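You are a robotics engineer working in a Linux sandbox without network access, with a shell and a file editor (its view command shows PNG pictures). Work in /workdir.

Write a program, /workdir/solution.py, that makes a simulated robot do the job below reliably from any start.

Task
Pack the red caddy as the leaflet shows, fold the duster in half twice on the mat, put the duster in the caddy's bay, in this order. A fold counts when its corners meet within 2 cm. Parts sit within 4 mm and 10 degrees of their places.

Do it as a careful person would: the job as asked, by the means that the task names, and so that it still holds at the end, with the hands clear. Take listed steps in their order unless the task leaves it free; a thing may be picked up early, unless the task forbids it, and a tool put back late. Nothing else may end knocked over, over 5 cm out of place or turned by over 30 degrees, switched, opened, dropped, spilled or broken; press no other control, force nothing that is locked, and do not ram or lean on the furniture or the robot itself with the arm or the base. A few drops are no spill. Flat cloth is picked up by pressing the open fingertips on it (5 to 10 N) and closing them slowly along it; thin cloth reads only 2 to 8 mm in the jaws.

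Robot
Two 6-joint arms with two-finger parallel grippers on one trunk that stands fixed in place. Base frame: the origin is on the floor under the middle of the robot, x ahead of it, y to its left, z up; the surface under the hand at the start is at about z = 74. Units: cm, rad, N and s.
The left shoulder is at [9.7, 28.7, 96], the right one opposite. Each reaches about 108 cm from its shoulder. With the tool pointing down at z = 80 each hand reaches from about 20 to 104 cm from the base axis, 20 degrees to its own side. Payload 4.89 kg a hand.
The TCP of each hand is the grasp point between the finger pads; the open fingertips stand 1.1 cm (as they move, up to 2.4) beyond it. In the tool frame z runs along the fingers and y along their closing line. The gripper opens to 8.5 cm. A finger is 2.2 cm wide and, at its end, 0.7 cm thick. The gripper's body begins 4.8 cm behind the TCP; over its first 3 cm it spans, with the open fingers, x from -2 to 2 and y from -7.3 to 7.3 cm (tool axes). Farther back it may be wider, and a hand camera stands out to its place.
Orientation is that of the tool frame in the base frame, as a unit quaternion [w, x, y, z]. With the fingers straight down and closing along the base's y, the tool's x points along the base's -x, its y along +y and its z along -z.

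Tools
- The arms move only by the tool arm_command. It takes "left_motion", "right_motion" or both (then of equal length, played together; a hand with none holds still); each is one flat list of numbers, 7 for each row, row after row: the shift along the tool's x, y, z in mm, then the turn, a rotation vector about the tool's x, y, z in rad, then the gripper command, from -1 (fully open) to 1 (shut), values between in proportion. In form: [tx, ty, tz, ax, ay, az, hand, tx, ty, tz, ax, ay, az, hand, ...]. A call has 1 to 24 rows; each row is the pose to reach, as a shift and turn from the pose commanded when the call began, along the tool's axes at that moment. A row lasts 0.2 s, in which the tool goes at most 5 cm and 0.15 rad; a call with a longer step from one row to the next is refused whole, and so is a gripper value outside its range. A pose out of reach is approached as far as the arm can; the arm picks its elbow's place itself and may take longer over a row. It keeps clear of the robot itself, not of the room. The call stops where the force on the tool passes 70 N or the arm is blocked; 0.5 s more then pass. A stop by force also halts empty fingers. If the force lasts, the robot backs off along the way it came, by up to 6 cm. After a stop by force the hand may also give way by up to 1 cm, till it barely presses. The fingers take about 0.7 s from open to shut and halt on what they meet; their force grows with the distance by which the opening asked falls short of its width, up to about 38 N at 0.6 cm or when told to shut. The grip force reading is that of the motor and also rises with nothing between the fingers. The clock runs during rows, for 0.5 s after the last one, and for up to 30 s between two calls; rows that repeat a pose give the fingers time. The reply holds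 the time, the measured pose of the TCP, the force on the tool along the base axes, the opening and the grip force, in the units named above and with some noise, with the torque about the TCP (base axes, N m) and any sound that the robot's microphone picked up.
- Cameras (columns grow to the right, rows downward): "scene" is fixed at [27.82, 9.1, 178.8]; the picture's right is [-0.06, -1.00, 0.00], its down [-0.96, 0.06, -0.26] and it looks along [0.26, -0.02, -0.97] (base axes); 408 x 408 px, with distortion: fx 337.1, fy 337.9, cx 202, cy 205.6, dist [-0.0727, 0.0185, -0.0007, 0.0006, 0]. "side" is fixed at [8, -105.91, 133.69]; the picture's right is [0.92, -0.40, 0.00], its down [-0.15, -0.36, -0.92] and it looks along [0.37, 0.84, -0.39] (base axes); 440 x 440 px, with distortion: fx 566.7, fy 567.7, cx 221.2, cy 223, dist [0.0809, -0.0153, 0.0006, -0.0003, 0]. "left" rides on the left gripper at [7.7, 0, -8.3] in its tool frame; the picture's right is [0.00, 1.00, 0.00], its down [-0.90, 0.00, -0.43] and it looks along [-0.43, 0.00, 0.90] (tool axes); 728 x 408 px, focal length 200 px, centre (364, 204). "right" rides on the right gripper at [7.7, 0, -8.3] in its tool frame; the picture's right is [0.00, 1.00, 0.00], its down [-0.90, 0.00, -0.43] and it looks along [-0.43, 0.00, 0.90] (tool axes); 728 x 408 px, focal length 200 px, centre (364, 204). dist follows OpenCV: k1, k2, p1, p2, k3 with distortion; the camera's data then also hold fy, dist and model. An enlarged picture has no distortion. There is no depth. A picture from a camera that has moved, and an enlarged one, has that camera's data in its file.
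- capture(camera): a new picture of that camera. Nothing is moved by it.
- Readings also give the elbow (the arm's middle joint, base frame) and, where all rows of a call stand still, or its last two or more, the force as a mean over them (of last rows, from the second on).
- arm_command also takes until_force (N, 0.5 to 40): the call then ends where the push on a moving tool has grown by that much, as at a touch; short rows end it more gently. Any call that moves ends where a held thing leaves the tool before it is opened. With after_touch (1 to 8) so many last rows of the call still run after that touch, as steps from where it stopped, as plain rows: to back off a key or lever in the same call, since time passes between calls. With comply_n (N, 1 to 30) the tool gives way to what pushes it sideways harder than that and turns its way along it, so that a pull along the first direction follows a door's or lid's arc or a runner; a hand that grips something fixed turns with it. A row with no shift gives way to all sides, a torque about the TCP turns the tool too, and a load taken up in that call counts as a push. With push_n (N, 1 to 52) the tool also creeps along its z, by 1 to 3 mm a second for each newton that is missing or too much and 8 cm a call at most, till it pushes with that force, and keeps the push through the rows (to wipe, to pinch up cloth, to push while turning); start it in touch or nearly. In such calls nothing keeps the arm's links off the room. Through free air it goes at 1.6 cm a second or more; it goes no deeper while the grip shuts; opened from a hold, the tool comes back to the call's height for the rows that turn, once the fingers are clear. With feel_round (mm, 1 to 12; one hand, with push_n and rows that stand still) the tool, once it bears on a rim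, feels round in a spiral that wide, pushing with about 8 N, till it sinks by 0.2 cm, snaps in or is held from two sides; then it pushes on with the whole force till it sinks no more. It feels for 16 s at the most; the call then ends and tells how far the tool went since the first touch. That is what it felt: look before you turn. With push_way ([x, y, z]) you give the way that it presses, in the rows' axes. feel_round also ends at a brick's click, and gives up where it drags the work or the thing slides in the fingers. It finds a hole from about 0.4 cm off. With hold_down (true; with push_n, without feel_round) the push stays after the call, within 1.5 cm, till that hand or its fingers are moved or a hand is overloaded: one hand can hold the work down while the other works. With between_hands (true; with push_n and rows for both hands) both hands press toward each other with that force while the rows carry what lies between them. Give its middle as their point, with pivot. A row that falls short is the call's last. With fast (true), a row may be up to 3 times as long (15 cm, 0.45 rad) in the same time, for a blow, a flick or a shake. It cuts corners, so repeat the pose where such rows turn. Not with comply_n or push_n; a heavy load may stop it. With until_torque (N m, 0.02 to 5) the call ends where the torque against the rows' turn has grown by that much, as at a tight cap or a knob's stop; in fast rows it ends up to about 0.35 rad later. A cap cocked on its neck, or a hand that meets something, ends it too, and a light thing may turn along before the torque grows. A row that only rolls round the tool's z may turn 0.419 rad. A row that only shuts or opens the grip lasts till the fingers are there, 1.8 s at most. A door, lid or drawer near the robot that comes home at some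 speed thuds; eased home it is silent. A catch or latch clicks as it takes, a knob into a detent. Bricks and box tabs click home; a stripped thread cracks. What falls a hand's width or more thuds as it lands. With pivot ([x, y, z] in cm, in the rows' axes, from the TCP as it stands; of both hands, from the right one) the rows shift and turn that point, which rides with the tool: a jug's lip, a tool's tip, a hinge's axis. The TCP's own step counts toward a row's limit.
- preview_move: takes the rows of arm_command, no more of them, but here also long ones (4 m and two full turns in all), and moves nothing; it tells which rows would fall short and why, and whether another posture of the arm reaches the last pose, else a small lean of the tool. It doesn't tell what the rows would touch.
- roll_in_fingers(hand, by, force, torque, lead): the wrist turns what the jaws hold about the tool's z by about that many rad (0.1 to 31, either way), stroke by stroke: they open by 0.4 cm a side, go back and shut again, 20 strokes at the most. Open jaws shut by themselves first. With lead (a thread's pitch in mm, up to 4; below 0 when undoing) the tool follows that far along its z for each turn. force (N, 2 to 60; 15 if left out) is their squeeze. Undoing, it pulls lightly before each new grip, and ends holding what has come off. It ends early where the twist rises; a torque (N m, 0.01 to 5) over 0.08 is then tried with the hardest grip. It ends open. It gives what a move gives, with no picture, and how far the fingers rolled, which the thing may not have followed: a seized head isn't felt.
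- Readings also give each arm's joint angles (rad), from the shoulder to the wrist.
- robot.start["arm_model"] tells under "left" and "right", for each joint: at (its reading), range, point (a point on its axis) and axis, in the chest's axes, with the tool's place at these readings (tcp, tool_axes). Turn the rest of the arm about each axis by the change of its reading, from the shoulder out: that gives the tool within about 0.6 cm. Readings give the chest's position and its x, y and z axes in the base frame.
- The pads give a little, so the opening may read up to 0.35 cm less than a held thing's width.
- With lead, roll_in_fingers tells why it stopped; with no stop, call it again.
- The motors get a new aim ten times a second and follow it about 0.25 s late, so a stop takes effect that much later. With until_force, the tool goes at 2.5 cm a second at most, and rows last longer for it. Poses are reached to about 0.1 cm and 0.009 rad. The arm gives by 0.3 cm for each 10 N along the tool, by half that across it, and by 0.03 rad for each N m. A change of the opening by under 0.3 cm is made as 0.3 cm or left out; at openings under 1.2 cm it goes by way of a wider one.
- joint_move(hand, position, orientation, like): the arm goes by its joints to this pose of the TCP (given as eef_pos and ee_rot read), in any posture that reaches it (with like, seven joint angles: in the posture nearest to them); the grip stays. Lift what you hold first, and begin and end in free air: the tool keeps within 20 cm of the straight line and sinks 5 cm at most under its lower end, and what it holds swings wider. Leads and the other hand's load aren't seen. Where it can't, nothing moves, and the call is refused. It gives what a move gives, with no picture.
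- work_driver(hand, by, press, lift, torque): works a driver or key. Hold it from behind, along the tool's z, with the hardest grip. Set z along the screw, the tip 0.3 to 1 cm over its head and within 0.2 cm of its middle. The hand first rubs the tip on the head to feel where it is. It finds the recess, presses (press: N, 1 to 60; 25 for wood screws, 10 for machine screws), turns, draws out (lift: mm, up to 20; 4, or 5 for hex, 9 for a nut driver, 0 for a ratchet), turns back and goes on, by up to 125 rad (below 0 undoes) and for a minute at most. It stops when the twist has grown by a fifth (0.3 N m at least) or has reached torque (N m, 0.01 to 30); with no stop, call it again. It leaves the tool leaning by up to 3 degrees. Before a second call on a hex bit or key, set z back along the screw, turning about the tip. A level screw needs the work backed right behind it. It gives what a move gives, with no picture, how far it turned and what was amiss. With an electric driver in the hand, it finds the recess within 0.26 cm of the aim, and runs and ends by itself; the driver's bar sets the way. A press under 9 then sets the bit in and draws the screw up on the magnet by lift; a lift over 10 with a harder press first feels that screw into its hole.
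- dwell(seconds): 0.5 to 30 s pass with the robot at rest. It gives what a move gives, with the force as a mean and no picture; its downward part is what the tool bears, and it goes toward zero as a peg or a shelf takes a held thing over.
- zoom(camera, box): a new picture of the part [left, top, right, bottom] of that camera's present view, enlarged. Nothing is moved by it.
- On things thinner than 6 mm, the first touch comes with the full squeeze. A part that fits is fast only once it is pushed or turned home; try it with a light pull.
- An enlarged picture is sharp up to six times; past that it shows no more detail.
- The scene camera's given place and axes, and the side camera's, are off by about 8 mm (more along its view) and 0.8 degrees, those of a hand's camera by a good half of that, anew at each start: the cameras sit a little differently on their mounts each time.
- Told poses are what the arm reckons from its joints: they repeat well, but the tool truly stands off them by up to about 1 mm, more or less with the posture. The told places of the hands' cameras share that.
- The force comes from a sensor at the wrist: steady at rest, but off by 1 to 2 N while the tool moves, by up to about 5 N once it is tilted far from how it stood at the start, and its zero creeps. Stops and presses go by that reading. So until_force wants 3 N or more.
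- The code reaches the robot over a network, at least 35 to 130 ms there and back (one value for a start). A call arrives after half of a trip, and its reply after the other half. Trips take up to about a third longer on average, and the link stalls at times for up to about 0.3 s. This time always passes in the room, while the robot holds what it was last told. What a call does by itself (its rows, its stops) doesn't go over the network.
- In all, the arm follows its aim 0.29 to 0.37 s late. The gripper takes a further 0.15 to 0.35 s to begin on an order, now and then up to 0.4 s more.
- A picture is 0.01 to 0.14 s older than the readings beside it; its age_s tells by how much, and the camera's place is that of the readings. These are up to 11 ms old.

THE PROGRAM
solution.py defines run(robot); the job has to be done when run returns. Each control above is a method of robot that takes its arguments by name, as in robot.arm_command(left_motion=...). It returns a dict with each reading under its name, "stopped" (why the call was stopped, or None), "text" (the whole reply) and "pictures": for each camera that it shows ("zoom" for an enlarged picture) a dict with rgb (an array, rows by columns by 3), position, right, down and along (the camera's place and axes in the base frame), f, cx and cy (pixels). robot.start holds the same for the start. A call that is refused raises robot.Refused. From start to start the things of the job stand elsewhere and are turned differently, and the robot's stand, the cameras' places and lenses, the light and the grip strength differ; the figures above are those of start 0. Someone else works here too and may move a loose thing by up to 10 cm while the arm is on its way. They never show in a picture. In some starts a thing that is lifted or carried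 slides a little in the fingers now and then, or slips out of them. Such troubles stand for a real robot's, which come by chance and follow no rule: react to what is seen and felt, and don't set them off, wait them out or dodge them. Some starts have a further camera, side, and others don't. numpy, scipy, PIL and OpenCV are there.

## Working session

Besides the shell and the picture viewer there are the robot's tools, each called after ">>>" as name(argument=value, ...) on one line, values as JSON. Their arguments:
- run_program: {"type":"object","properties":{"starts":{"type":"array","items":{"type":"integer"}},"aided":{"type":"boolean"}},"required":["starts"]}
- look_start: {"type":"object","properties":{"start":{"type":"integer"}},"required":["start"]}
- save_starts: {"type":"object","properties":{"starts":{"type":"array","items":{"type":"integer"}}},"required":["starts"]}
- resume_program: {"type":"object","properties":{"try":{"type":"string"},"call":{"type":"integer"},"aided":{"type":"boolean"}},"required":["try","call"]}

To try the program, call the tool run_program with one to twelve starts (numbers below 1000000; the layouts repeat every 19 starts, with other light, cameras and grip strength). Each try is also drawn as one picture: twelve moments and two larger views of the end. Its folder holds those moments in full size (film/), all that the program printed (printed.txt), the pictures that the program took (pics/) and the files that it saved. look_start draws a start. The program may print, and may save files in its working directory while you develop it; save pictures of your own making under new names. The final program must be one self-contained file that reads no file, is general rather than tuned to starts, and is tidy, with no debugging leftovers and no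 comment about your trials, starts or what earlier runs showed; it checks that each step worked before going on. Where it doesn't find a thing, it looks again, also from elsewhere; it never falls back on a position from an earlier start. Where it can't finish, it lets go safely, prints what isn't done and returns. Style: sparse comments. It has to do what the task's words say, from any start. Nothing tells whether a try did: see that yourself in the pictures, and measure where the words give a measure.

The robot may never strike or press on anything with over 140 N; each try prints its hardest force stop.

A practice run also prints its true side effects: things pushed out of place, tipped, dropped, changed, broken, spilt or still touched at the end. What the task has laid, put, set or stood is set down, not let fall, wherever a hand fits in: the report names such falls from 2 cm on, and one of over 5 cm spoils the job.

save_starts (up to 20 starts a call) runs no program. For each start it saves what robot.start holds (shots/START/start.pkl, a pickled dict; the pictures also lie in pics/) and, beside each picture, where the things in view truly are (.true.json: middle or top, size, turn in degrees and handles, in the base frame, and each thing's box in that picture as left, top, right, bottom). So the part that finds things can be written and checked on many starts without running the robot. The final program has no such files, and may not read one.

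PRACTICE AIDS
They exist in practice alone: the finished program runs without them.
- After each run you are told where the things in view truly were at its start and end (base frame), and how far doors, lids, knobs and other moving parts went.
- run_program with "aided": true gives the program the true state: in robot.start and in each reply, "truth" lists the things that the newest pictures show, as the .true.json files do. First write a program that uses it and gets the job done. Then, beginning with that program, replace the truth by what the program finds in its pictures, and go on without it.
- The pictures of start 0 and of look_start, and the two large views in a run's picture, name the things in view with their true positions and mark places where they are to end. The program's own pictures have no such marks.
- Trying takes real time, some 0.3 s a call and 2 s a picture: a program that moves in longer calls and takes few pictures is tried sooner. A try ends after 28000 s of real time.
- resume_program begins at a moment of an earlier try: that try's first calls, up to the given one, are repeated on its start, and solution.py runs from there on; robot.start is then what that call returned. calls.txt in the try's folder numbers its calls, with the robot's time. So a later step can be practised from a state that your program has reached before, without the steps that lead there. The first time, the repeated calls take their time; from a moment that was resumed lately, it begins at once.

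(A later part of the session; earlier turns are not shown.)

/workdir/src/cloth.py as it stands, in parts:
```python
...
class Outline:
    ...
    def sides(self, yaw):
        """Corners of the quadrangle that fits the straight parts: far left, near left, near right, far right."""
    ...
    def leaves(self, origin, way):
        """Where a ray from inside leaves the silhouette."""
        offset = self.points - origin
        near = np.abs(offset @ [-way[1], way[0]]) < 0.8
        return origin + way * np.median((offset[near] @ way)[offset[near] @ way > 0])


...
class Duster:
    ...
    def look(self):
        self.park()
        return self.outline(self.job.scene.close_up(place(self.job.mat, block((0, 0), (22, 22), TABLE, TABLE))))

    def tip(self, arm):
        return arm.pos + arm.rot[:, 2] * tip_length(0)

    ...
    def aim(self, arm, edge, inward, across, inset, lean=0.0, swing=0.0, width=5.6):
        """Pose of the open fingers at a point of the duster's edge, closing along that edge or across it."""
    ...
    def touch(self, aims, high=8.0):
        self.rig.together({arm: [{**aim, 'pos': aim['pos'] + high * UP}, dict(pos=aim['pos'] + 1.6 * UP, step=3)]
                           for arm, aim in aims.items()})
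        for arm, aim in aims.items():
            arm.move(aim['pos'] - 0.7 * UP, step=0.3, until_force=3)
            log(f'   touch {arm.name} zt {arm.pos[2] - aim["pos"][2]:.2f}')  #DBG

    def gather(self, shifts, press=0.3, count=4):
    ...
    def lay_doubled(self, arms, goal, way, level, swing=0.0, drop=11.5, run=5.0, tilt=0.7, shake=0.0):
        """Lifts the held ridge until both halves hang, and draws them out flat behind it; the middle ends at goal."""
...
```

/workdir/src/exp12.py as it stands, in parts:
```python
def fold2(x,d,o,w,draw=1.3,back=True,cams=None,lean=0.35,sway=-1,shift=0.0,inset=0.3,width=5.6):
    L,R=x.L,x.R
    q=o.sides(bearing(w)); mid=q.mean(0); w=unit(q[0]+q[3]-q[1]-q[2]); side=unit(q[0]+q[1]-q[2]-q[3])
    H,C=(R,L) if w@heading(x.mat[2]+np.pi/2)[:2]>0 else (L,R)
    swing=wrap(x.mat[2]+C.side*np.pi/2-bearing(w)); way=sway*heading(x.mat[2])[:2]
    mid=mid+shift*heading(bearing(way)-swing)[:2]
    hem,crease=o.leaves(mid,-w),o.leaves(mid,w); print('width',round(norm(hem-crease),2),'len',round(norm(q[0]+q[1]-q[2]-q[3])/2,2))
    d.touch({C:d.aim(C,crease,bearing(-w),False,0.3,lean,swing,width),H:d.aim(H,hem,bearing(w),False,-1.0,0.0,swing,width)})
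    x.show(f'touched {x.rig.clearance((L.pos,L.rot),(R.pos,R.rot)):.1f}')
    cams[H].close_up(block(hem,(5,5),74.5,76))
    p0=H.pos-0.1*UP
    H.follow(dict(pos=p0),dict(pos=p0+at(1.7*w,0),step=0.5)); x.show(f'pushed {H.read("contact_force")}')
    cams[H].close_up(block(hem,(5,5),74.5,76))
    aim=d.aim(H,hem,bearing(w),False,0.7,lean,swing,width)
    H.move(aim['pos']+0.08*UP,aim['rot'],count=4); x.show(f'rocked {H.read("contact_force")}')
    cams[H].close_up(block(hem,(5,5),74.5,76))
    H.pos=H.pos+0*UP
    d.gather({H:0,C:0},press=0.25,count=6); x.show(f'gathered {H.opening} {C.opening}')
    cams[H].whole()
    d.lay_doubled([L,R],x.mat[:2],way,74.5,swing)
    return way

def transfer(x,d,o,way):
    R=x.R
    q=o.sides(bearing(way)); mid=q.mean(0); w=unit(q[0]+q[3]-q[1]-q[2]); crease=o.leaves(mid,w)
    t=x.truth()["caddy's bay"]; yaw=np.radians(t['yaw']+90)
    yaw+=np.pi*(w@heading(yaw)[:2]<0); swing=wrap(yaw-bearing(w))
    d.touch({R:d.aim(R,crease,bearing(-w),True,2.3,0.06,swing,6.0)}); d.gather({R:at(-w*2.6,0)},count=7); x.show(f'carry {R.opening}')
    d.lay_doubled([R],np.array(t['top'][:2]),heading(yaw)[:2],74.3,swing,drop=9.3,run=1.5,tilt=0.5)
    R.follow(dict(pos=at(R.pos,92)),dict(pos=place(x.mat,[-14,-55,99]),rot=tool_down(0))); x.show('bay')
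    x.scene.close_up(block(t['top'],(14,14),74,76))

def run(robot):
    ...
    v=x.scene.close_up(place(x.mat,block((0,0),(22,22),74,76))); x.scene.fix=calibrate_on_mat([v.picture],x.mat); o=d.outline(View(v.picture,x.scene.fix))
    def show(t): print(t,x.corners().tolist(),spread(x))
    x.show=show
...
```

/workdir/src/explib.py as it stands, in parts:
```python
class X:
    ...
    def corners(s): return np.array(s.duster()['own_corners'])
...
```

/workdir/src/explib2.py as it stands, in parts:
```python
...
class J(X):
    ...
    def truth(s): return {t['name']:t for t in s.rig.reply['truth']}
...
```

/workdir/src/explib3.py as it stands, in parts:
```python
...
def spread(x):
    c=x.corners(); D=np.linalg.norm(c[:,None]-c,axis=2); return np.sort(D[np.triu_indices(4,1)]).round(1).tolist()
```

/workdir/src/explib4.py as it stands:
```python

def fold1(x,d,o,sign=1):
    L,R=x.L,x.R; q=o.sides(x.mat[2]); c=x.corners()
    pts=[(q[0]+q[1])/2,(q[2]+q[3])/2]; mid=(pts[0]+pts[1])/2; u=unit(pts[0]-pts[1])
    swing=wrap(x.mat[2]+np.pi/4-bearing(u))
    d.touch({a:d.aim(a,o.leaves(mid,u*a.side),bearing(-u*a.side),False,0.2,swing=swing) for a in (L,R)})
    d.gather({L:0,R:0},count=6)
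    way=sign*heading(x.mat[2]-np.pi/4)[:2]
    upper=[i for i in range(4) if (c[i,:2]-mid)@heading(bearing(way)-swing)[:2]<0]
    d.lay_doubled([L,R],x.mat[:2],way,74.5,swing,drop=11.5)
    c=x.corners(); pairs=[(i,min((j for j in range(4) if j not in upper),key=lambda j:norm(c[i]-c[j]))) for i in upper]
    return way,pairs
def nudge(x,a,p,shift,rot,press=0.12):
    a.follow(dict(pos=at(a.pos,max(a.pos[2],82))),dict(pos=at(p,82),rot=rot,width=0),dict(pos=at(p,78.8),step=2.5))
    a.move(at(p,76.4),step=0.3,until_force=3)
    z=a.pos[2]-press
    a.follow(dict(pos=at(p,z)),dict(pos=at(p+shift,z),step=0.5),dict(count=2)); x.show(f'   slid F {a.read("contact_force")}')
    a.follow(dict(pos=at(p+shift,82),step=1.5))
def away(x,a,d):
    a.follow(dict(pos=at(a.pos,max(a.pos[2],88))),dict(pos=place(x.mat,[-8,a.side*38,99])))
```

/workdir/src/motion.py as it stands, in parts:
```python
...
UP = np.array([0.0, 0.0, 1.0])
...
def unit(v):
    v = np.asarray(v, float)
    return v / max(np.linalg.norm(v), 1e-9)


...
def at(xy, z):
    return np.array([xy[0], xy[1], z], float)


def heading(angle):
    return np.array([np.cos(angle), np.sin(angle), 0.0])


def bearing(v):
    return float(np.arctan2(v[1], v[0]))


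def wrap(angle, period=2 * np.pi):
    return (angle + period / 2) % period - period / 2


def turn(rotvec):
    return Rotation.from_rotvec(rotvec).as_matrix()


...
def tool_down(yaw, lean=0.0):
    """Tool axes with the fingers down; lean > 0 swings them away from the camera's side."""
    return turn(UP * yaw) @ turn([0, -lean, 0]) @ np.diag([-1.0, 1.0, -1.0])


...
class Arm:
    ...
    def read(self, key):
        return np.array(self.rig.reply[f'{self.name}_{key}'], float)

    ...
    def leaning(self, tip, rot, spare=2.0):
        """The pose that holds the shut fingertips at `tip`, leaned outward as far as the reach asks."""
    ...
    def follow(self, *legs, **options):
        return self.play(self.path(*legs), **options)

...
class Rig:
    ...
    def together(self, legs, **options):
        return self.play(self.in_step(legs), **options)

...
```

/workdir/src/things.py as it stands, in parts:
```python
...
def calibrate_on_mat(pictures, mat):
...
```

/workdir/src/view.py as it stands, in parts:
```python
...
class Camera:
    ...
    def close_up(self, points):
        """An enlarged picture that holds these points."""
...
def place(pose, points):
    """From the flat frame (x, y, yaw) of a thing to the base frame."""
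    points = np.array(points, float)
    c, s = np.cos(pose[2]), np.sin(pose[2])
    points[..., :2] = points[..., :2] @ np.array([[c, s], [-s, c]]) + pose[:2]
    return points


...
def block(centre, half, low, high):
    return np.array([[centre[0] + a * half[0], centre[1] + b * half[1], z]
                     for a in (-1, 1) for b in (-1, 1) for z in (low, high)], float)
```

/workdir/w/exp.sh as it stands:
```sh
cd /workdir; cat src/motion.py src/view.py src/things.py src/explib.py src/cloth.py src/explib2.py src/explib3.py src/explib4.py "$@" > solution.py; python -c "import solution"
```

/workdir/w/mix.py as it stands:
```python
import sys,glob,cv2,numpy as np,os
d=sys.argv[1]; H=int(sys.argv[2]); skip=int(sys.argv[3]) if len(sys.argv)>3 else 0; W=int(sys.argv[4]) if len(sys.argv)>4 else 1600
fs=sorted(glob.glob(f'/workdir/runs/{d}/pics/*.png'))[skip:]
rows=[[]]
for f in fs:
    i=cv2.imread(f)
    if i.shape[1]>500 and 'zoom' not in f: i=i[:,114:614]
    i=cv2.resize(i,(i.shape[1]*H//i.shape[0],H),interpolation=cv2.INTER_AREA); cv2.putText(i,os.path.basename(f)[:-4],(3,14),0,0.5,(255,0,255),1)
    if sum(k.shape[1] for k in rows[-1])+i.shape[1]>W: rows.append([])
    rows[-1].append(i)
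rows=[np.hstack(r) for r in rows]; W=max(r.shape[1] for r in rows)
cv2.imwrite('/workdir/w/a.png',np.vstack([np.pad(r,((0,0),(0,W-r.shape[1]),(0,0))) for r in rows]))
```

View /workdir/w/a.png

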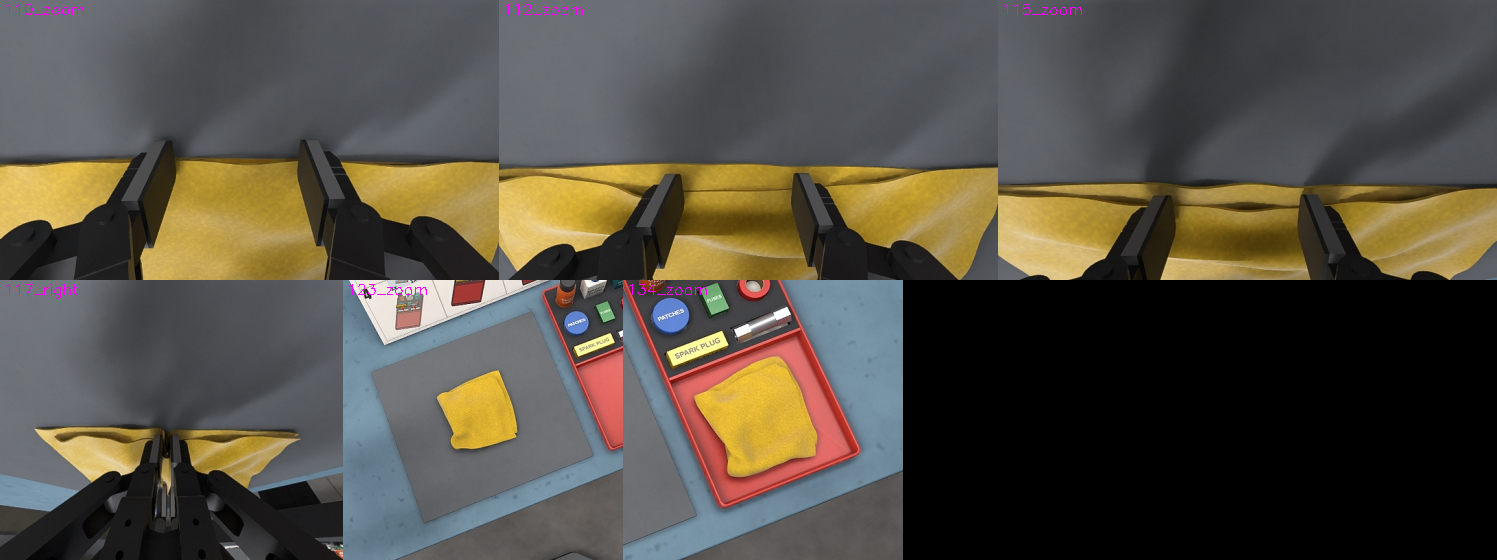

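```bash
cd /workdir && python - <<'EOF'
s=open('src/exp12.py').read()
s=s.replace("swing=wrap(x.mat[2]+C.side*np.pi/2-bearing(w)); way=sway*heading(x.mat[2])[:2]","swing=0.0; way=side*np.sign(side@heading(x.mat[2]-np.pi/2)[:2])")
s=s.replace("    cams[H].close_up(block(hem,(5,5),74.5,76))\n","")
a=s.index("def transfer"); b=s.index("def run")
s=s[:a]+'''def transfer(x,d,o,way,high=4.2):
    R=x.R
    q=o.sides(bearing(way)); mid=q.mean(0); w=unit(q[0]+q[3]-q[1]-q[2]); crease=o.leaves(mid,w)
    t=x.truth()["caddy's bay"]; yaw=np.radians(t['yaw']); bay=np.array(t['top'][:2]); swing=wrap(yaw-bearing(w)); e=heading(yaw)[:2]
    d.touch({R:d.aim(R,crease,bearing(-w),True,2.3,0.06,swing,6.0)}); d.gather({R:at(-w*2.6,0)},count=7); x.show(f'carry {R.opening}')
    p0,r0=d.tip(R)[:2],R.rot; p3=bay-6*e; p1,p2=p0+6*w,p3-8*e
    def leg(xy,h,a,tilt=0): return dict(**R.leaning(at(xy,74.5+h),turn(np.cross(UP,at(e,0))*tilt)@turn(UP*a)@r0),step=1.5)
    legs=[leg(p0+w,1.5,0)]
    for s in np.linspace(0,1,9)[1:]:
        p=(1-s)**3*p0+3*s*(1-s)**2*p1+3*s*s*(1-s)*p2+s**3*p3
        legs.append(leg(p,min(high,1.5+s*5),swing*s))
    R.follow(*legs); x.show('at rim'); x.side.close_up(block(bay,(16,16),74,80))
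    R.follow(leg(bay,high,swing),leg(bay+4*e,high-1,swing)); x.show('over'); x.side.close_up(block(bay,(16,16),74,80))
    R.follow(leg(bay+7*e,1.5,swing),leg(bay+5*e,0.6,swing)); x.show('down'); x.side.close_up(block(bay,(16,16),74,80))
    R.follow(dict(width=3.0),dict(pos=R.pos+5*UP,step=1.5))
    R.follow(dict(pos=at(R.pos,92)),dict(pos=place(x.mat,[-14,-55,99]),rot=tool_down(0))); x.show('bay')
    x.scene.close_up(block(t['top'],(14,14),74,76))

'''+s[b:]
s=s.replace("    def show(t)","    x.side=Camera(x.rig,'side')\n    def show(t)")
open('src/exp12.py','w').write(s)
EOF
sh w/exp.sh src/exp12.py
```

```text
(no output)
```

>>> resume_program(try="018_start7", call=74, aided=true)

```text
start 7: the program ran to its end; ended at 294 s after 31 calls; force stops 0; side effects: none; picture: runs/022_start7/film.png
truly, at the start (base frame, cm): breakdown caddy middle [61.5, -28.5, 75.3], turned -90.0 degrees; chain lube can middle [71.0, -8.5, 79.4], turned -90.0 degrees; brake fluid bottle middle [71.0, 13.5, 78.4], turned -90.0 degrees; bulb carton middle [71.0, 2.5, 77.3], turned -90.0 degrees; patch tin middle [60.5, 2.5, 75.7], turned -90.0 degrees; fuse carton middle [50.5, -8.5, 75.6], turned -90.0 degrees; tape roll middle [60.5, 13.5, 75.4], turned -90.0 degrees; spark plug carton middle [60.5, -8.5, 75.6], turned -90.0 degrees; box spanner middle [50.5, 7.5, 75.5], turned -90.0 degrees; duster middle [77.4, 34.6, 76.0], its own corners [[70.3, 40.4, 75.8], [75.2, 34.4, 74.3], [72.9, 29.0, 74.1], [83.1, 41.6, 74.1]], 24% lying open; mat top [60.5, 2.5, 74.5], turned -90.0 degrees; caddy's bay top [52.9, -28.5, 74.3], turned -90.0 degrees; rubber mat middle [60.5, 2.5, 74.2], turned -90.0 degrees
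truly, at the end (base frame, cm): breakdown caddy middle [61.5, -28.5, 75.3], turned -90.0 degrees; chain lube can middle [76.0, -22.3, 80.3], turned -90.0 degrees; brake fluid bottle middle [76.1, -28.5, 79.3], turned -90.0 degrees; bulb carton middle [76.2, -34.7, 78.2], turned -90.0 degrees; patch tin middle [70.0, -22.3, 76.6], turned -91.0 degrees; fuse carton middle [70.0, -28.7, 76.5], turned -90.0 degrees; tape roll middle [70.1, -34.8, 76.3], turned -90.0 degrees; spark plug carton middle [64.4, -23.9, 76.5], turned -90.0 degrees; box spanner middle [64.5, -33.4, 76.9], turned -90.0 degrees; duster middle [52.3, -29.5, 75.6], its own corners [[48.6, -19.0, 76.8], [61.2, -26.8, 74.5], [60.8, -26.1, 74.5], [45.0, -20.9, 76.6]], 29% lying open; mat top [60.5, 2.5, 74.5], turned -90.0 degrees; caddy's bay top [52.9, -28.5, 74.3], turned -90.0 degrees
width 13.3 len 28.22
touched 7.0 [[74.4, 8.2, 74.6], [73.8, 7.3, 74.9], [54.8, -12.0, 74.9], [54.8, -11.3, 74.7]] [0.7, 1.1, 26.6, 27.1, 27.6, 28.1]
pushed [ 1.3 -1.3  2. ] [[74.4, 8.2, 74.6], [73.5, 7.3, 74.9], [55.2, -11.7, 74.8], [54.8, -11.3, 74.6]] [0.6, 1.3, 26.4, 26.4, 27.6, 27.7]
rocked [ 0.4 -1.2  1.4] [[74.4, 8.2, 74.6], [73.4, 7.3, 74.9], [55.2, -11.7, 74.8], [54.8, -11.3, 74.6]] [0.6, 1.4, 26.3, 26.3, 27.6, 27.7]
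gathered 0.83 0.23 [[73.4, 5.7, 74.6], [71.9, 5.5, 74.8], [56.5, -9.9, 74.9], [56.9, -9.9, 74.8]] [0.4, 1.5, 21.5, 21.8, 22.7, 23.0]
   lifted [[61.5, 10.8, 74.6], [74.0, 7.6, 81.4], [68.1, 6.6, 79.5], [56.8, 12.8, 74.6]] [5.1, 6.3, 9.2, 13.8, 14.6, 19.2]
   laid [0.23, 0.31] [[60.5, 11.5, 75.2], [68.6, 1.4, 74.6], [67.8, 3.8, 74.6], [56.6, 14.3, 74.6]] [2.5, 4.8, 10.6, 13.0, 15.4, 17.6]
fold2 248 [[60.4, 11.5, 75.2], [68.6, 1.4, 74.6], [67.8, 3.8, 74.6], [56.6, 14.3, 74.6]] [2.5, 4.8, 10.7, 13.0, 15.4, 17.6]
carry 0.31 [[60.4, 11.5, 75.1], [68.3, 1.4, 74.6], [67.8, 3.8, 74.6], [56.6, 14.4, 74.6]] [2.5, 4.8, 10.7, 12.8, 15.4, 17.5]
at rim [[48.8, -5.4, 74.6], [61.5, -16.1, 74.9], [60.5, -14.4, 74.6], [43.5, -8.7, 75.3]] [2.0, 6.3, 14.8, 16.6, 17.9, 19.5]
over [[48.7, -15.3, 76.3], [61.2, -24.9, 74.5], [60.9, -24.3, 74.5], [45.1, -18.5, 77.1]] [0.7, 4.9, 15.3, 15.9, 17.0, 17.5]
down [[48.6, -19.0, 76.8], [61.1, -26.8, 74.5], [60.8, -26.1, 74.5], [45.0, -20.9, 76.6]] [0.8, 4.1, 14.3, 14.9, 16.8, 17.3]
bay [[48.6, -19.0, 76.8], [61.2, -26.8, 74.5], [60.8, -26.1, 74.5], [45.0, -20.9, 76.6]] [0.8, 4.1, 14.3, 15.0, 16.8, 17.4]
```

```bash
cd /workdir && cat runs/022_start7/log.txt | cut -c1-200; python w/mix.py 022_start7 260 6
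```

```text
   touch left zt 0.37
   touch right zt 0.31
   gather [('right', 0.83, np.float64(6.2)), ('left', 0.23, np.float64(3.3))] 251.3
   touch right zt 0.62
   gather [('right', 0.31, np.float64(7.1))] 278.3
```

View /workdir/w/a.png

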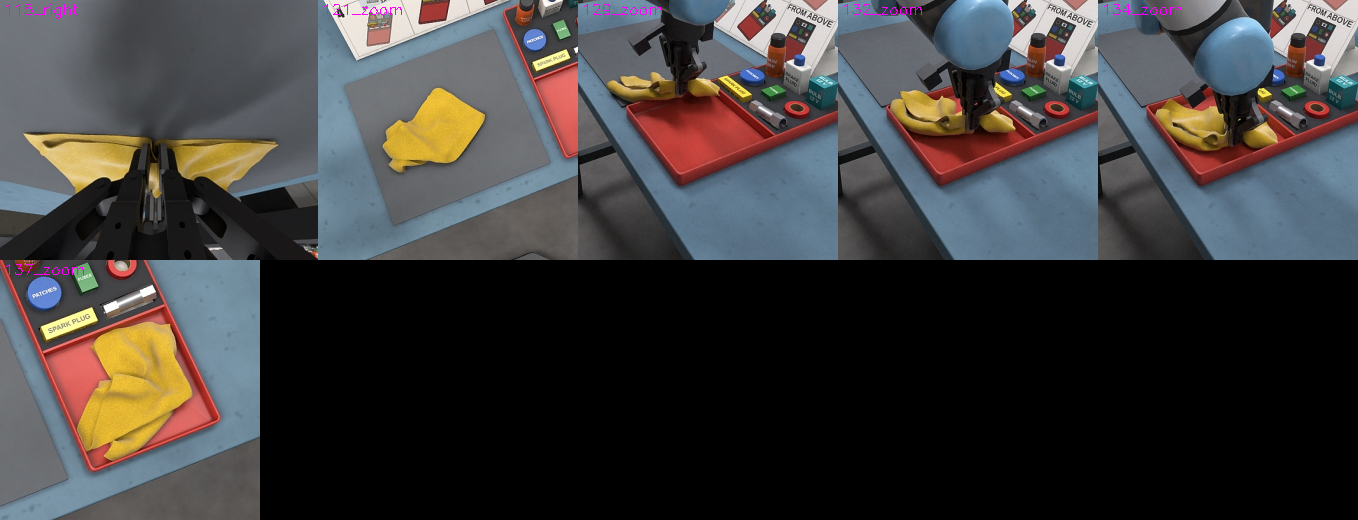

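```bash
cd /workdir && sed -n 75,92p runs/022_start7/calls.txt | tr '\n' ';'; cat > src/exp13.py <<'EOF'

def run(robot):
    x=J(robot); d=Duster(x); L,R=x.L,x.R; L.width=R.width=0
    cams={a:Camera(x.rig,a.name,a) for a in (L,R)}
    def show(t): print(t,x.corners().tolist(),L.opening,R.opening,L.read('contact_force')[2],R.read('contact_force')[2])
    for dz in (0,0.4,0.4,0.7,1.5,3):
        x.rig.together({a:[dict(pos=a.pos+dz*UP,step=0.3 if dz<1 else 0.8),dict(count=2)] for a in (L,R)}); show(dz)
        cams[R].close_up(block(d.tip(R),(2.5,2.5),d.tip(R)[2]-1,d.tip(R)[2]+3))
EOF
sh w/exp.sh src/exp13.py
```

```text
75 229.6 s capture;76 229.7 s capture;77 229.8 s capture;78 229.9 s zoom;79 230.0 s capture;80 235.5 s arm_command;81 237.3 s arm_command;82 239.2 s arm_command;83 240.9 s arm_command;84 242.6 s arm_command;85 251.3 s arm_command;86 251.4 s capture;87 255.9 s arm_command;88 260.4 s arm_command;89 262.8 s arm_command;90 266.1 s arm_command;91 266.2 s zoom;92 271.7 s arm_command;
```

>>> resume_program(try="022_start7", call=85, aided=true)

```text
start 7: the program ran to its end; ended at 261 s after 15 calls; force stops 0; side effects: kit cloth is still touched; picture: runs/023_start7/film.png
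truly, at the start (base frame, cm): breakdown caddy middle [61.5, -28.5, 75.3], turned -90.0 degrees; chain lube can middle [71.0, -8.5, 79.4], turned -90.0 degrees; brake fluid bottle middle [71.0, 13.5, 78.4], turned -90.0 degrees; bulb carton middle [71.0, 2.5, 77.3], turned -90.0 degrees; patch tin middle [60.5, 2.5, 75.7], turned -90.0 degrees; fuse carton middle [50.5, -8.5, 75.6], turned -90.0 degrees; tape roll middle [60.5, 13.5, 75.4], turned -90.0 degrees; spark plug carton middle [60.5, -8.5, 75.6], turned -90.0 degrees; box spanner middle [50.5, 7.5, 75.5], turned -90.0 degrees; duster middle [77.4, 34.6, 76.0], its own corners [[70.3, 40.4, 75.8], [75.2, 34.4, 74.3], [72.9, 29.0, 74.1], [83.1, 41.6, 74.1]], 24% lying open; mat top [60.5, 2.5, 74.5], turned -90.0 degrees; caddy's bay top [52.9, -28.5, 74.3], turned -90.0 degrees; rubber mat middle [60.5, 2.5, 74.2], turned -90.0 degrees
truly, at the end (base frame, cm): breakdown caddy middle [61.5, -28.5, 75.3], turned -90.0 degrees; chain lube can middle [76.0, -22.3, 80.3], turned -90.0 degrees; brake fluid bottle middle [76.1, -28.5, 79.3], turned -90.0 degrees; bulb carton middle [76.2, -34.7, 78.2], turned -90.0 degrees; patch tin middle [70.0, -22.3, 76.6], turned -91.0 degrees; fuse carton middle [70.0, -28.7, 76.5], turned -90.0 degrees; tape roll middle [70.1, -34.8, 76.3], turned -90.0 degrees; spark plug carton middle [64.4, -23.9, 76.5], turned -90.0 degrees; box spanner middle [64.5, -33.4, 76.9], turned -90.0 degrees; duster middle [60.2, 2.8, 77.5], its own corners [[72.1, 4.5, 74.6], [70.5, 4.0, 74.9], [57.7, -8.2, 74.9], [57.1, -8.8, 74.7]], 36% lying open; mat top [60.5, 2.5, 74.5], turned -90.0 degrees; caddy's bay top [52.9, -28.5, 74.3], turned -90.0 degrees; rubber mat middle [60.5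, 2.5, 74.2], turned -90.0 degrees; leaflet middle [91.4, -4.9, 87.3], turned -89.0 degrees
0 [[73.4, 5.7, 74.6], [71.9, 5.5, 74.8], [56.5, -9.9, 74.9], [56.9, -9.9, 74.8]] 0.23 0.83 3.4 6.5
0.4 [[73.4, 5.6, 74.6], [71.9, 5.4, 74.8], [56.5, -9.9, 74.9], [56.8, -9.9, 74.8]] 0.23 0.81 1.0 -0.1
0.4 [[73.4, 5.6, 74.6], [71.9, 5.4, 74.8], [56.5, -9.9, 74.9], [56.8, -9.9, 74.8]] 0.23 0.81 0.4 -0.4
0.7 [[73.4, 5.6, 74.6], [71.9, 5.4, 74.8], [56.5, -9.9, 74.9], [56.8, -9.9, 74.8]] 0.23 0.81 0.6 -0.9
1.5 [[73.3, 5.6, 74.6], [71.7, 5.2, 74.9], [56.8, -9.6, 75.0], [56.8, -9.9, 74.7]] 0.23 0.81 1.0 -1.1
3 [[72.1, 4.5, 74.6], [70.5, 4.0, 74.9], [57.7, -8.2, 74.9], [57.1, -8.8, 74.7]] 0.23 0.81 0.6 -1.0
```

```bash
cd /workdir && python w/mix.py 023_start7 280 3
```

```text
(no output)
```

View /workdir/w/a.png

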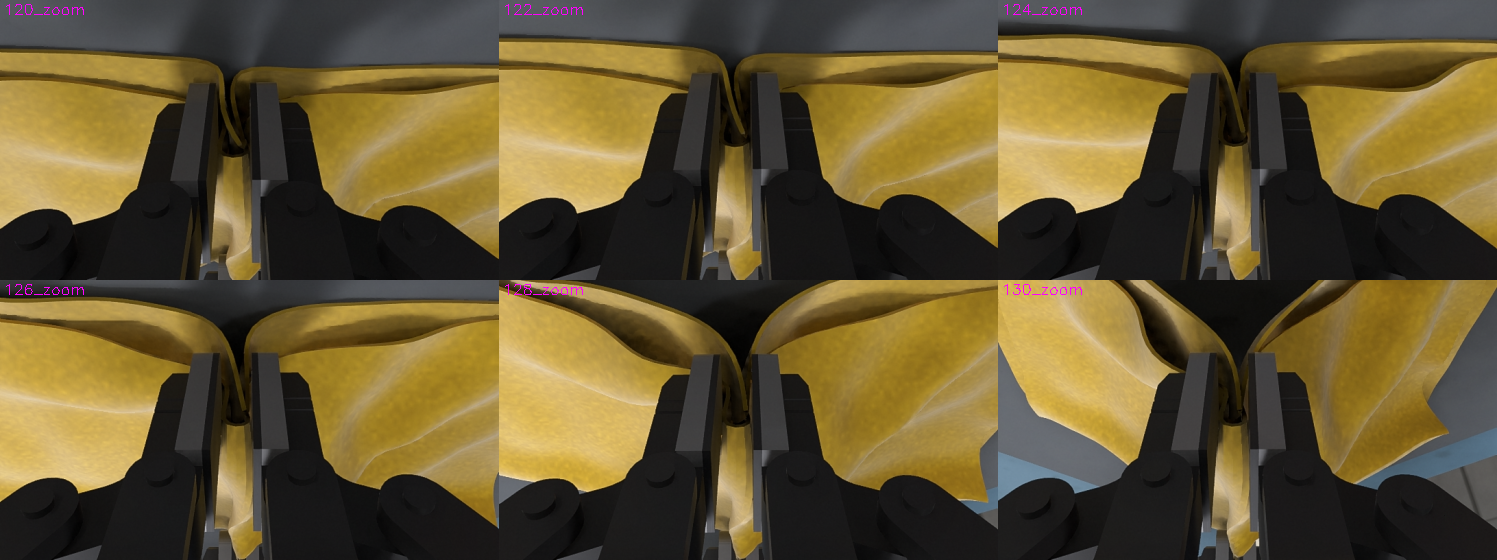

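```bash
cd /workdir && cat > src/exp13.py <<'EOF'

def run(robot):
    x=J(robot); d=Duster(x); L,R=x.L,x.R; L.width=R.width=0
    cams={a:Camera(x.rig,a.name,a) for a in (L,R)}
    def show(t): print(t,x.corners().tolist(),L.opening,R.opening,L.read('contact_force'),R.read('contact_force'))
    for dz in (1.5,4.5,3,3,3,1.5):
        x.rig.together({a:[dict(pos=a.pos+dz*UP,step=1.5),dict(count=2)] for a in (L,R)}); show(dz)
        if dz==3: cams[R].close_up(block(d.tip(R),(2.5,2.5),d.tip(R)[2]-1,d.tip(R)[2]+3))
    s=heading(np.pi/4)
    for ds in (5,5):
        x.rig.together({a:[dict(pos=a.pos+ds*s,step=2.5),dict(count=2)] for a in (L,R)}); show(ds)
    cams[R].close_up(block(d.tip(R),(2.5,2.5),d.tip(R)[2]-1,d.tip(R)[2]+3)); cams[L].close_up(block(d.tip(L),(4,4),d.tip(R)[2]-3,d.tip(R)[2]+3))
    Camera(x.rig,'side').close_up(block(d.tip(R),(14,14),74,95))
EOF
sh w/exp.sh src/exp13.py
```

```text
(no output)
```

>>> resume_program(try="022_start7", call=85, aided=true)

```text
start 7: the program ran to its end; ended at 264 s after 18 calls; force stops 0; side effects: kit cloth is still touched; picture: runs/024_start7/film.png
truly, at the start (base frame, cm): breakdown caddy middle [61.5, -28.5, 75.3], turned -90.0 degrees; chain lube can middle [71.0, -8.5, 79.4], turned -90.0 degrees; brake fluid bottle middle [71.0, 13.5, 78.4], turned -90.0 degrees; bulb carton middle [71.0, 2.5, 77.3], turned -90.0 degrees; patch tin middle [60.5, 2.5, 75.7], turned -90.0 degrees; fuse carton middle [50.5, -8.5, 75.6], turned -90.0 degrees; tape roll middle [60.5, 13.5, 75.4], turned -90.0 degrees; spark plug carton middle [60.5, -8.5, 75.6], turned -90.0 degrees; box spanner middle [50.5, 7.5, 75.5], turned -90.0 degrees; duster middle [77.4, 34.6, 76.0], its own corners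 [[70.3, 40.4, 75.8], [75.2, 34.4, 74.3], [72.9, 29.0, 74.1], [83.1, 41.6, 74.1]], 24% lying open; mat top [60.5, 2.5, 74.5], turned -90.0 degrees; caddy's bay top [52.9, -28.5, 74.3], turned -90.0 degrees; rubber mat middle [60.5, 2.5, 74.2], turned -90.0 degrees
truly, at the end (base frame, cm): breakdown caddy middle [61.5, -28.5, 75.3], turned -90.0 degrees; chain lube can middle [76.0, -22.3, 80.3], turned -90.0 degrees; brake fluid bottle middle [76.1, -28.5, 79.3], turned -90.0 degrees; bulb carton middle [76.2, -34.7, 78.2], turned -90.0 degrees; patch tin middle [70.0, -22.3, 76.6], turned -91.0 degrees; fuse carton middle [70.0, -28.7, 76.5], turned -90.0 degrees; tape roll middle [70.1, -34.8, 76.3], turned -90.0 degrees; spark plug carton middle [64.4, -23.9, 76.5], turned -90.0 degrees; box spanner middle [64.5, -33.4, 76.9], turned -90.0 degrees; duster middle [64.5, 12.0, 84.3], its own corners [[59.3, 10.6, 74.6], [72.0, 5.9, 81.5], [67.4, 6.0, 79.7], [57.2, 10.7, 74.6]], 15% lying open; mat top [60.5, 2.5, 74.5], turned -90.0 degrees; caddy's bay top [52.9, -28.5, 74.3], turned -90.0 degrees; rubber mat middle [60.5, 2.5, 74.2], turned -90.0 degrees; leaflet middle [91.4, -4.9, 87.3], turned -89.0 degrees
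1.5 [[73.4, 5.6, 74.6], [71.9, 5.4, 74.8], [56.5, -9.9, 74.9], [56.8, -9.9, 74.8]] 0.23 0.81 [-0.5 -0.4  1. ] [ 0.1 -0.3 -0.8]
4.5 [[72.1, 4.6, 74.6], [70.4, 3.9, 74.9], [57.7, -8.1, 74.9], [57.1, -8.7, 74.7]] 0.23 0.81 [-0.5 -0.5  0.8] [ 0.1  0.3 -0.8]
3 [[69.4, 3.4, 74.6], [67.5, 1.9, 74.8], [59.1, -5.4, 74.7], [58.0, -6.1, 74.6]] 0.23 0.81 [-0.3 -0.6  0.9] [-0.3 -0.3 -0.7]
3 [[66.6, 5.4, 74.8], [65.2, -0.3, 77.0], [59.5, -3.0, 75.9], [55.6, -3.3, 74.8]] 0.23 0.81 [-0.6 -0.3  0.4] [-0.5 -0.6 -0.8]
3 [[62.4, 9.0, 74.8], [65.4, -0.5, 80.1], [60.1, -1.4, 78.3], [53.9, 0.5, 74.6]] 0.23 0.81 [-0.7 -0.2  0.7] [-0.3 -0.2 -1. ]
1.5 [[59.4, 10.2, 74.6], [65.5, -0.6, 81.6], [60.3, -1.3, 79.7], [53.7, 2.2, 74.6]] 0.23 0.81 [-0.5  0.1  0.6] [ 0.2 -0.4 -1.2]
5 [[59.0, 10.2, 74.6], [69.7, 3.5, 81.6], [63.8, 2.3, 79.7], [53.8, 7.4, 74.6]] 0.23 0.81 [-1.  -0.1  0.4] [-0.2 -0.3 -0.2]
5 [[59.3, 10.6, 74.6], [73.0, 6.8, 81.6], [67.5, 6.2, 79.6], [57.2, 10.7, 74.6]] 0.23 0.81 [-0.6 -0.3  0.9] [-0.3 -0.5 -0.4]
```

```bash
cd /workdir && python w/mix.py 024_start7 260 3
```

```text
(no output)
```

View /workdir/w/a.png

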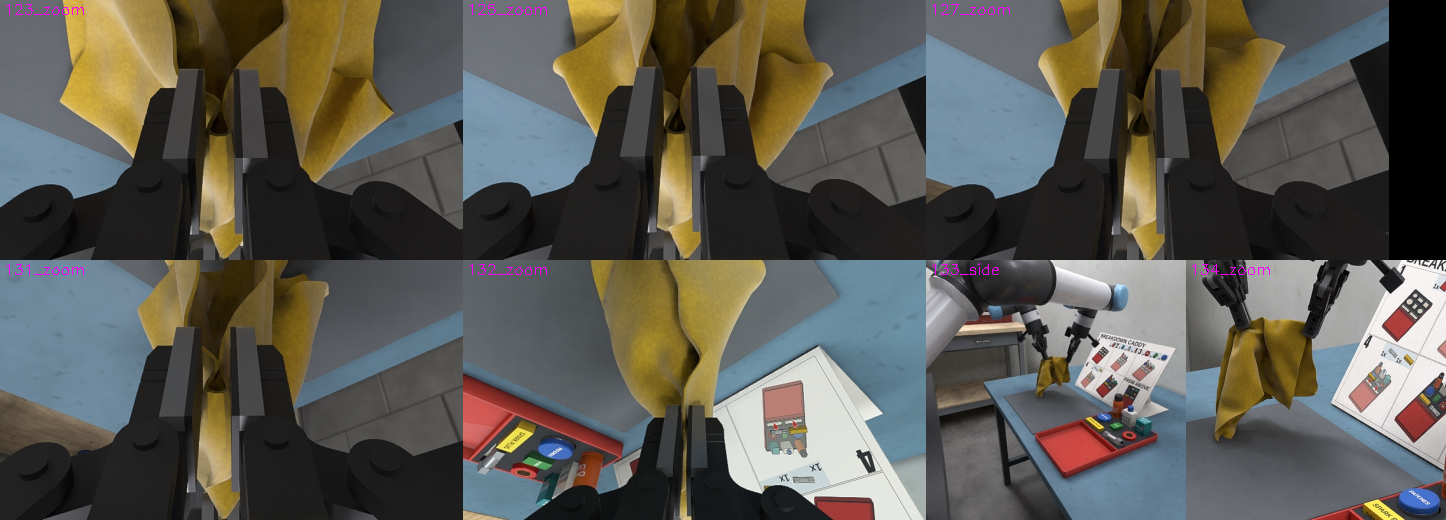

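```bash
cd /workdir && cat > src/exp13.py <<'EOF'

def run(robot):
    x=J(robot); d=Duster(x); L,R=x.L,x.R; L.width=R.width=0
    cams={a:Camera(x.rig,a.name,a) for a in (L,R)}
    x.side=Camera(x.rig,'side')
    v=x.scene.close_up(place(x.mat,block((0,0),(22,22),74,76))); x.scene.fix=calibrate_on_mat([v.picture],x.mat)
    def show(t): print(t,x.corners().tolist(),spread(x),L.opening,R.opening)
    x.show=show
    def pic(): cams[R].close_up(block(d.tip(R),(2.5,2.5),d.tip(R)[2]-1,d.tip(R)[2]+3))
    w=unit((d.tip(L)-d.tip(R))[:2])
    R.follow(dict(pos=R.pos+0.35*UP),dict(width=2.2),dict(count=2)); show('open'); pic()
    R.follow(dict(pos=R.pos-at(1.0*w,0),step=0.4),dict(count=1)); show('back'); pic()
    R.follow(dict(width=0)); show('shut'); pic()
    way=np.array([-w[1],w[0]]); way*=np.sign(way@heading(x.mat[2]-np.pi/2)[:2])
    d.lay_doubled([L,R],x.mat[:2],way,74.5,0)
    o=d.look(); show(f'fold2 {o.area:.0f}')
    transfer(x,d,o,way)
EOF
python - <<'EOF'
s=open('src/exp12.py').read(); open('src/explib5.py','w').write(s[:s.index('def run')])
EOF
sh w/exp.sh src/explib5.py src/exp13.py
```

```text
(no output)
```

>>> resume_program(try="022_start7", call=85, aided=true)

```text
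start 7: the program ran to its end; ended at 302 s after 29 calls; force stops 0; side effects: none; picture: runs/025_start7/film.png
truly, at the start (base frame, cm): breakdown caddy middle [61.5, -28.5, 75.3], turned -90.0 degrees; chain lube can middle [71.0, -8.5, 79.4], turned -90.0 degrees; brake fluid bottle middle [71.0, 13.5, 78.4], turned -90.0 degrees; bulb carton middle [71.0, 2.5, 77.3], turned -90.0 degrees; patch tin middle [60.5, 2.5, 75.7], turned -90.0 degrees; fuse carton middle [50.5, -8.5, 75.6], turned -90.0 degrees; tape roll middle [60.5, 13.5, 75.4], turned -90.0 degrees; spark plug carton middle [60.5, -8.5, 75.6], turned -90.0 degrees; box spanner middle [50.5, 7.5, 75.5], turned -90.0 degrees; duster middle [77.4, 34.6, 76.0], its own corners [[70.3, 40.4, 75.8], [75.2, 34.4, 74.3], [72.9, 29.0, 74.1], [83.1, 41.6, 74.1]], 24% lying open; mat top [60.5, 2.5, 74.5], turned -90.0 degrees; caddy's bay top [52.9, -28.5, 74.3], turned -90.0 degrees; rubber mat middle [60.5, 2.5, 74.2], turned -90.0 degrees
truly, at the end (base frame, cm): breakdown caddy middle [61.5, -28.5, 75.3], turned -90.0 degrees; chain lube can middle [76.0, -22.3, 80.3], turned -90.0 degrees; brake fluid bottle middle [76.1, -28.5, 79.3], turned -90.0 degrees; bulb carton middle [76.2, -34.7, 78.2], turned -90.0 degrees; patch tin middle [70.0, -22.3, 76.6], turned -91.0 degrees; fuse carton middle [70.0, -28.7, 76.5], turned -90.0 degrees; tape roll middle [70.1, -34.8, 76.3], turned -90.0 degrees; spark plug carton middle [64.4, -23.9, 76.5], turned -90.0 degrees; box spanner middle [64.5, -33.4, 76.9], turned -90.0 degrees; duster middle [52.8, -31.7, 75.4], its own corners [[59.7, -24.3, 74.5], [58.8, -26.3, 74.9], [58.4, -26.6, 74.5], [57.6, -24.7, 74.5]], 26%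 lying open; mat top [60.5, 2.5, 74.5], turned -90.0 degrees; caddy's bay top [52.9, -28.5, 74.3], turned -90.0 degrees
open [[73.4, 5.7, 74.6], [71.9, 5.5, 74.8], [56.4, -9.9, 75.0], [56.8, -9.9, 74.8]] [0.4, 1.5, 21.6, 21.9, 22.8, 23.1] 0.23 2.24
back [[73.4, 5.9, 74.6], [72.0, 5.7, 74.8], [56.3, -9.9, 75.0], [56.5, -10.0, 74.8]] [0.3, 1.4, 22.1, 22.1, 23.2, 23.3] 0.23 2.24
shut [[73.4, 5.2, 74.6], [71.9, 5.0, 74.8], [57.0, -9.9, 74.9], [57.2, -10.0, 74.7]] [0.3, 1.5, 21.0, 21.1, 22.2, 22.3] 0.23 0.47
   lifted [[74.9, 7.8, 79.4], [73.7, 8.3, 80.9], [70.2, 4.6, 80.4], [69.9, 4.5, 79.2]] [1.2, 2.0, 5.1, 5.6, 5.8, 6.0] 0.23 0.44
   laid [0.23, 0.44] [[70.2, 2.3, 74.6], [68.6, 2.0, 75.0], [68.2, 2.8, 74.6], [69.1, 3.9, 74.6]] [1.0, 1.4, 1.7, 1.9, 2.0, 2.1] 0.23 0.44
fold2 193 [[70.3, 2.3, 74.6], [68.6, 1.9, 75.0], [68.2, 2.8, 74.6], [69.1, 3.9, 74.6]] [1.1, 1.4, 1.8, 2.0, 2.1, 2.2] 2.44 2.44
carry 0.44 [[70.3, 2.5, 74.6], [68.4, 1.9, 75.1], [68.2, 2.8, 74.6], [69.1, 4.0, 74.6]] [1.0, 1.5, 1.9, 2.1, 2.1, 2.3] 2.44 0.44
at rim [[59.6, -13.9, 74.6], [58.7, -15.7, 75.6], [58.2, -14.8, 74.6], [57.8, -13.5, 74.6]] [1.4, 1.4, 1.7, 1.8, 2.2, 2.6] 2.44 0.39
over [[59.6, -23.5, 74.7], [58.6, -25.6, 75.0], [58.4, -24.6, 74.5], [57.8, -23.3, 74.6]] [1.1, 1.4, 1.6, 1.8, 2.3, 2.5] 2.44 0.39
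down [[59.7, -24.4, 74.5], [58.8, -26.4, 74.9], [58.4, -26.6, 74.5], [57.7, -24.7, 74.5]] [0.6, 2.0, 2.0, 2.1, 2.2, 2.6] 2.44 0.39
bay [[59.7, -24.3, 74.5], [58.8, -26.3, 74.9], [58.4, -26.6, 74.5], [57.6, -24.7, 74.5]] [0.6, 2.0, 2.1, 2.1, 2.2, 2.6] 2.44 2.99
```

```bash
cd /workdir && python w/mix.py 025_start7 260 5
```

```text
(no output)
```

View /workdir/w/a.png

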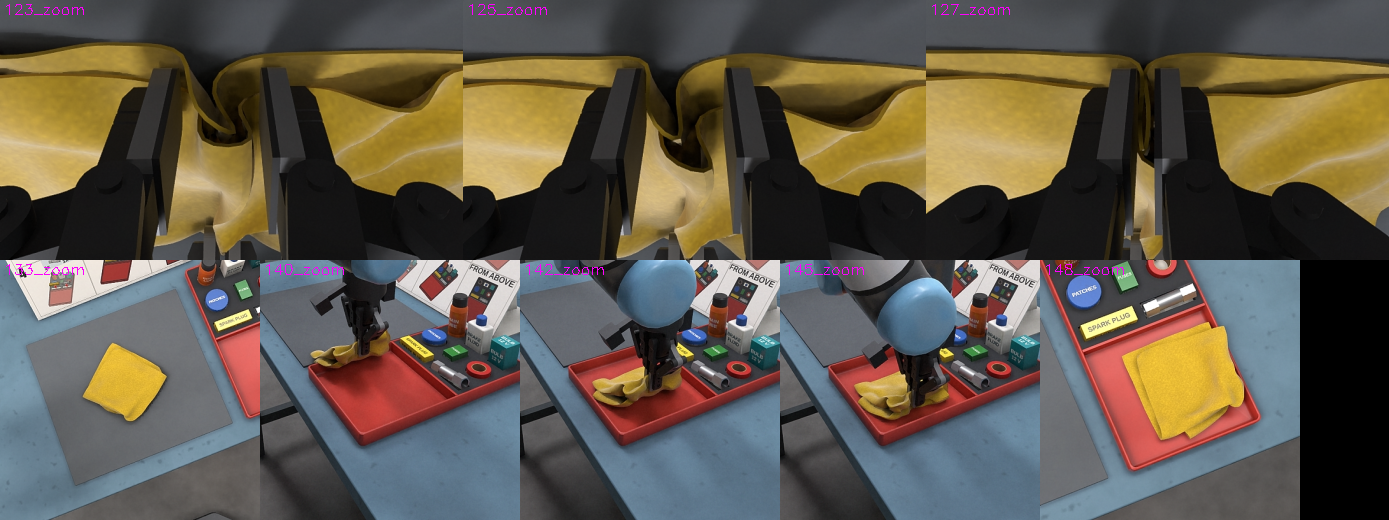

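```bash
cd /workdir && ls runs/016_start3; python - <<'EOF'
import glob,cv2,numpy as np
fs=sorted(glob.glob('runs/004_start5/pics/*zoom.png')); print(len(fs))
fs=fs[3:35]
ims=[cv2.resize(cv2.imread(f),(364,204),interpolation=cv2.INTER_AREA) for f in fs]
rows=[np.hstack(ims[i*4:i*4+4]) for i in range(8)]
cv2.imwrite('w/a.png',np.vstack(rows))
EOF
```

```text
calls.txt
film
film.png
log.txt
pics
printed.txt
solution.py
36
```

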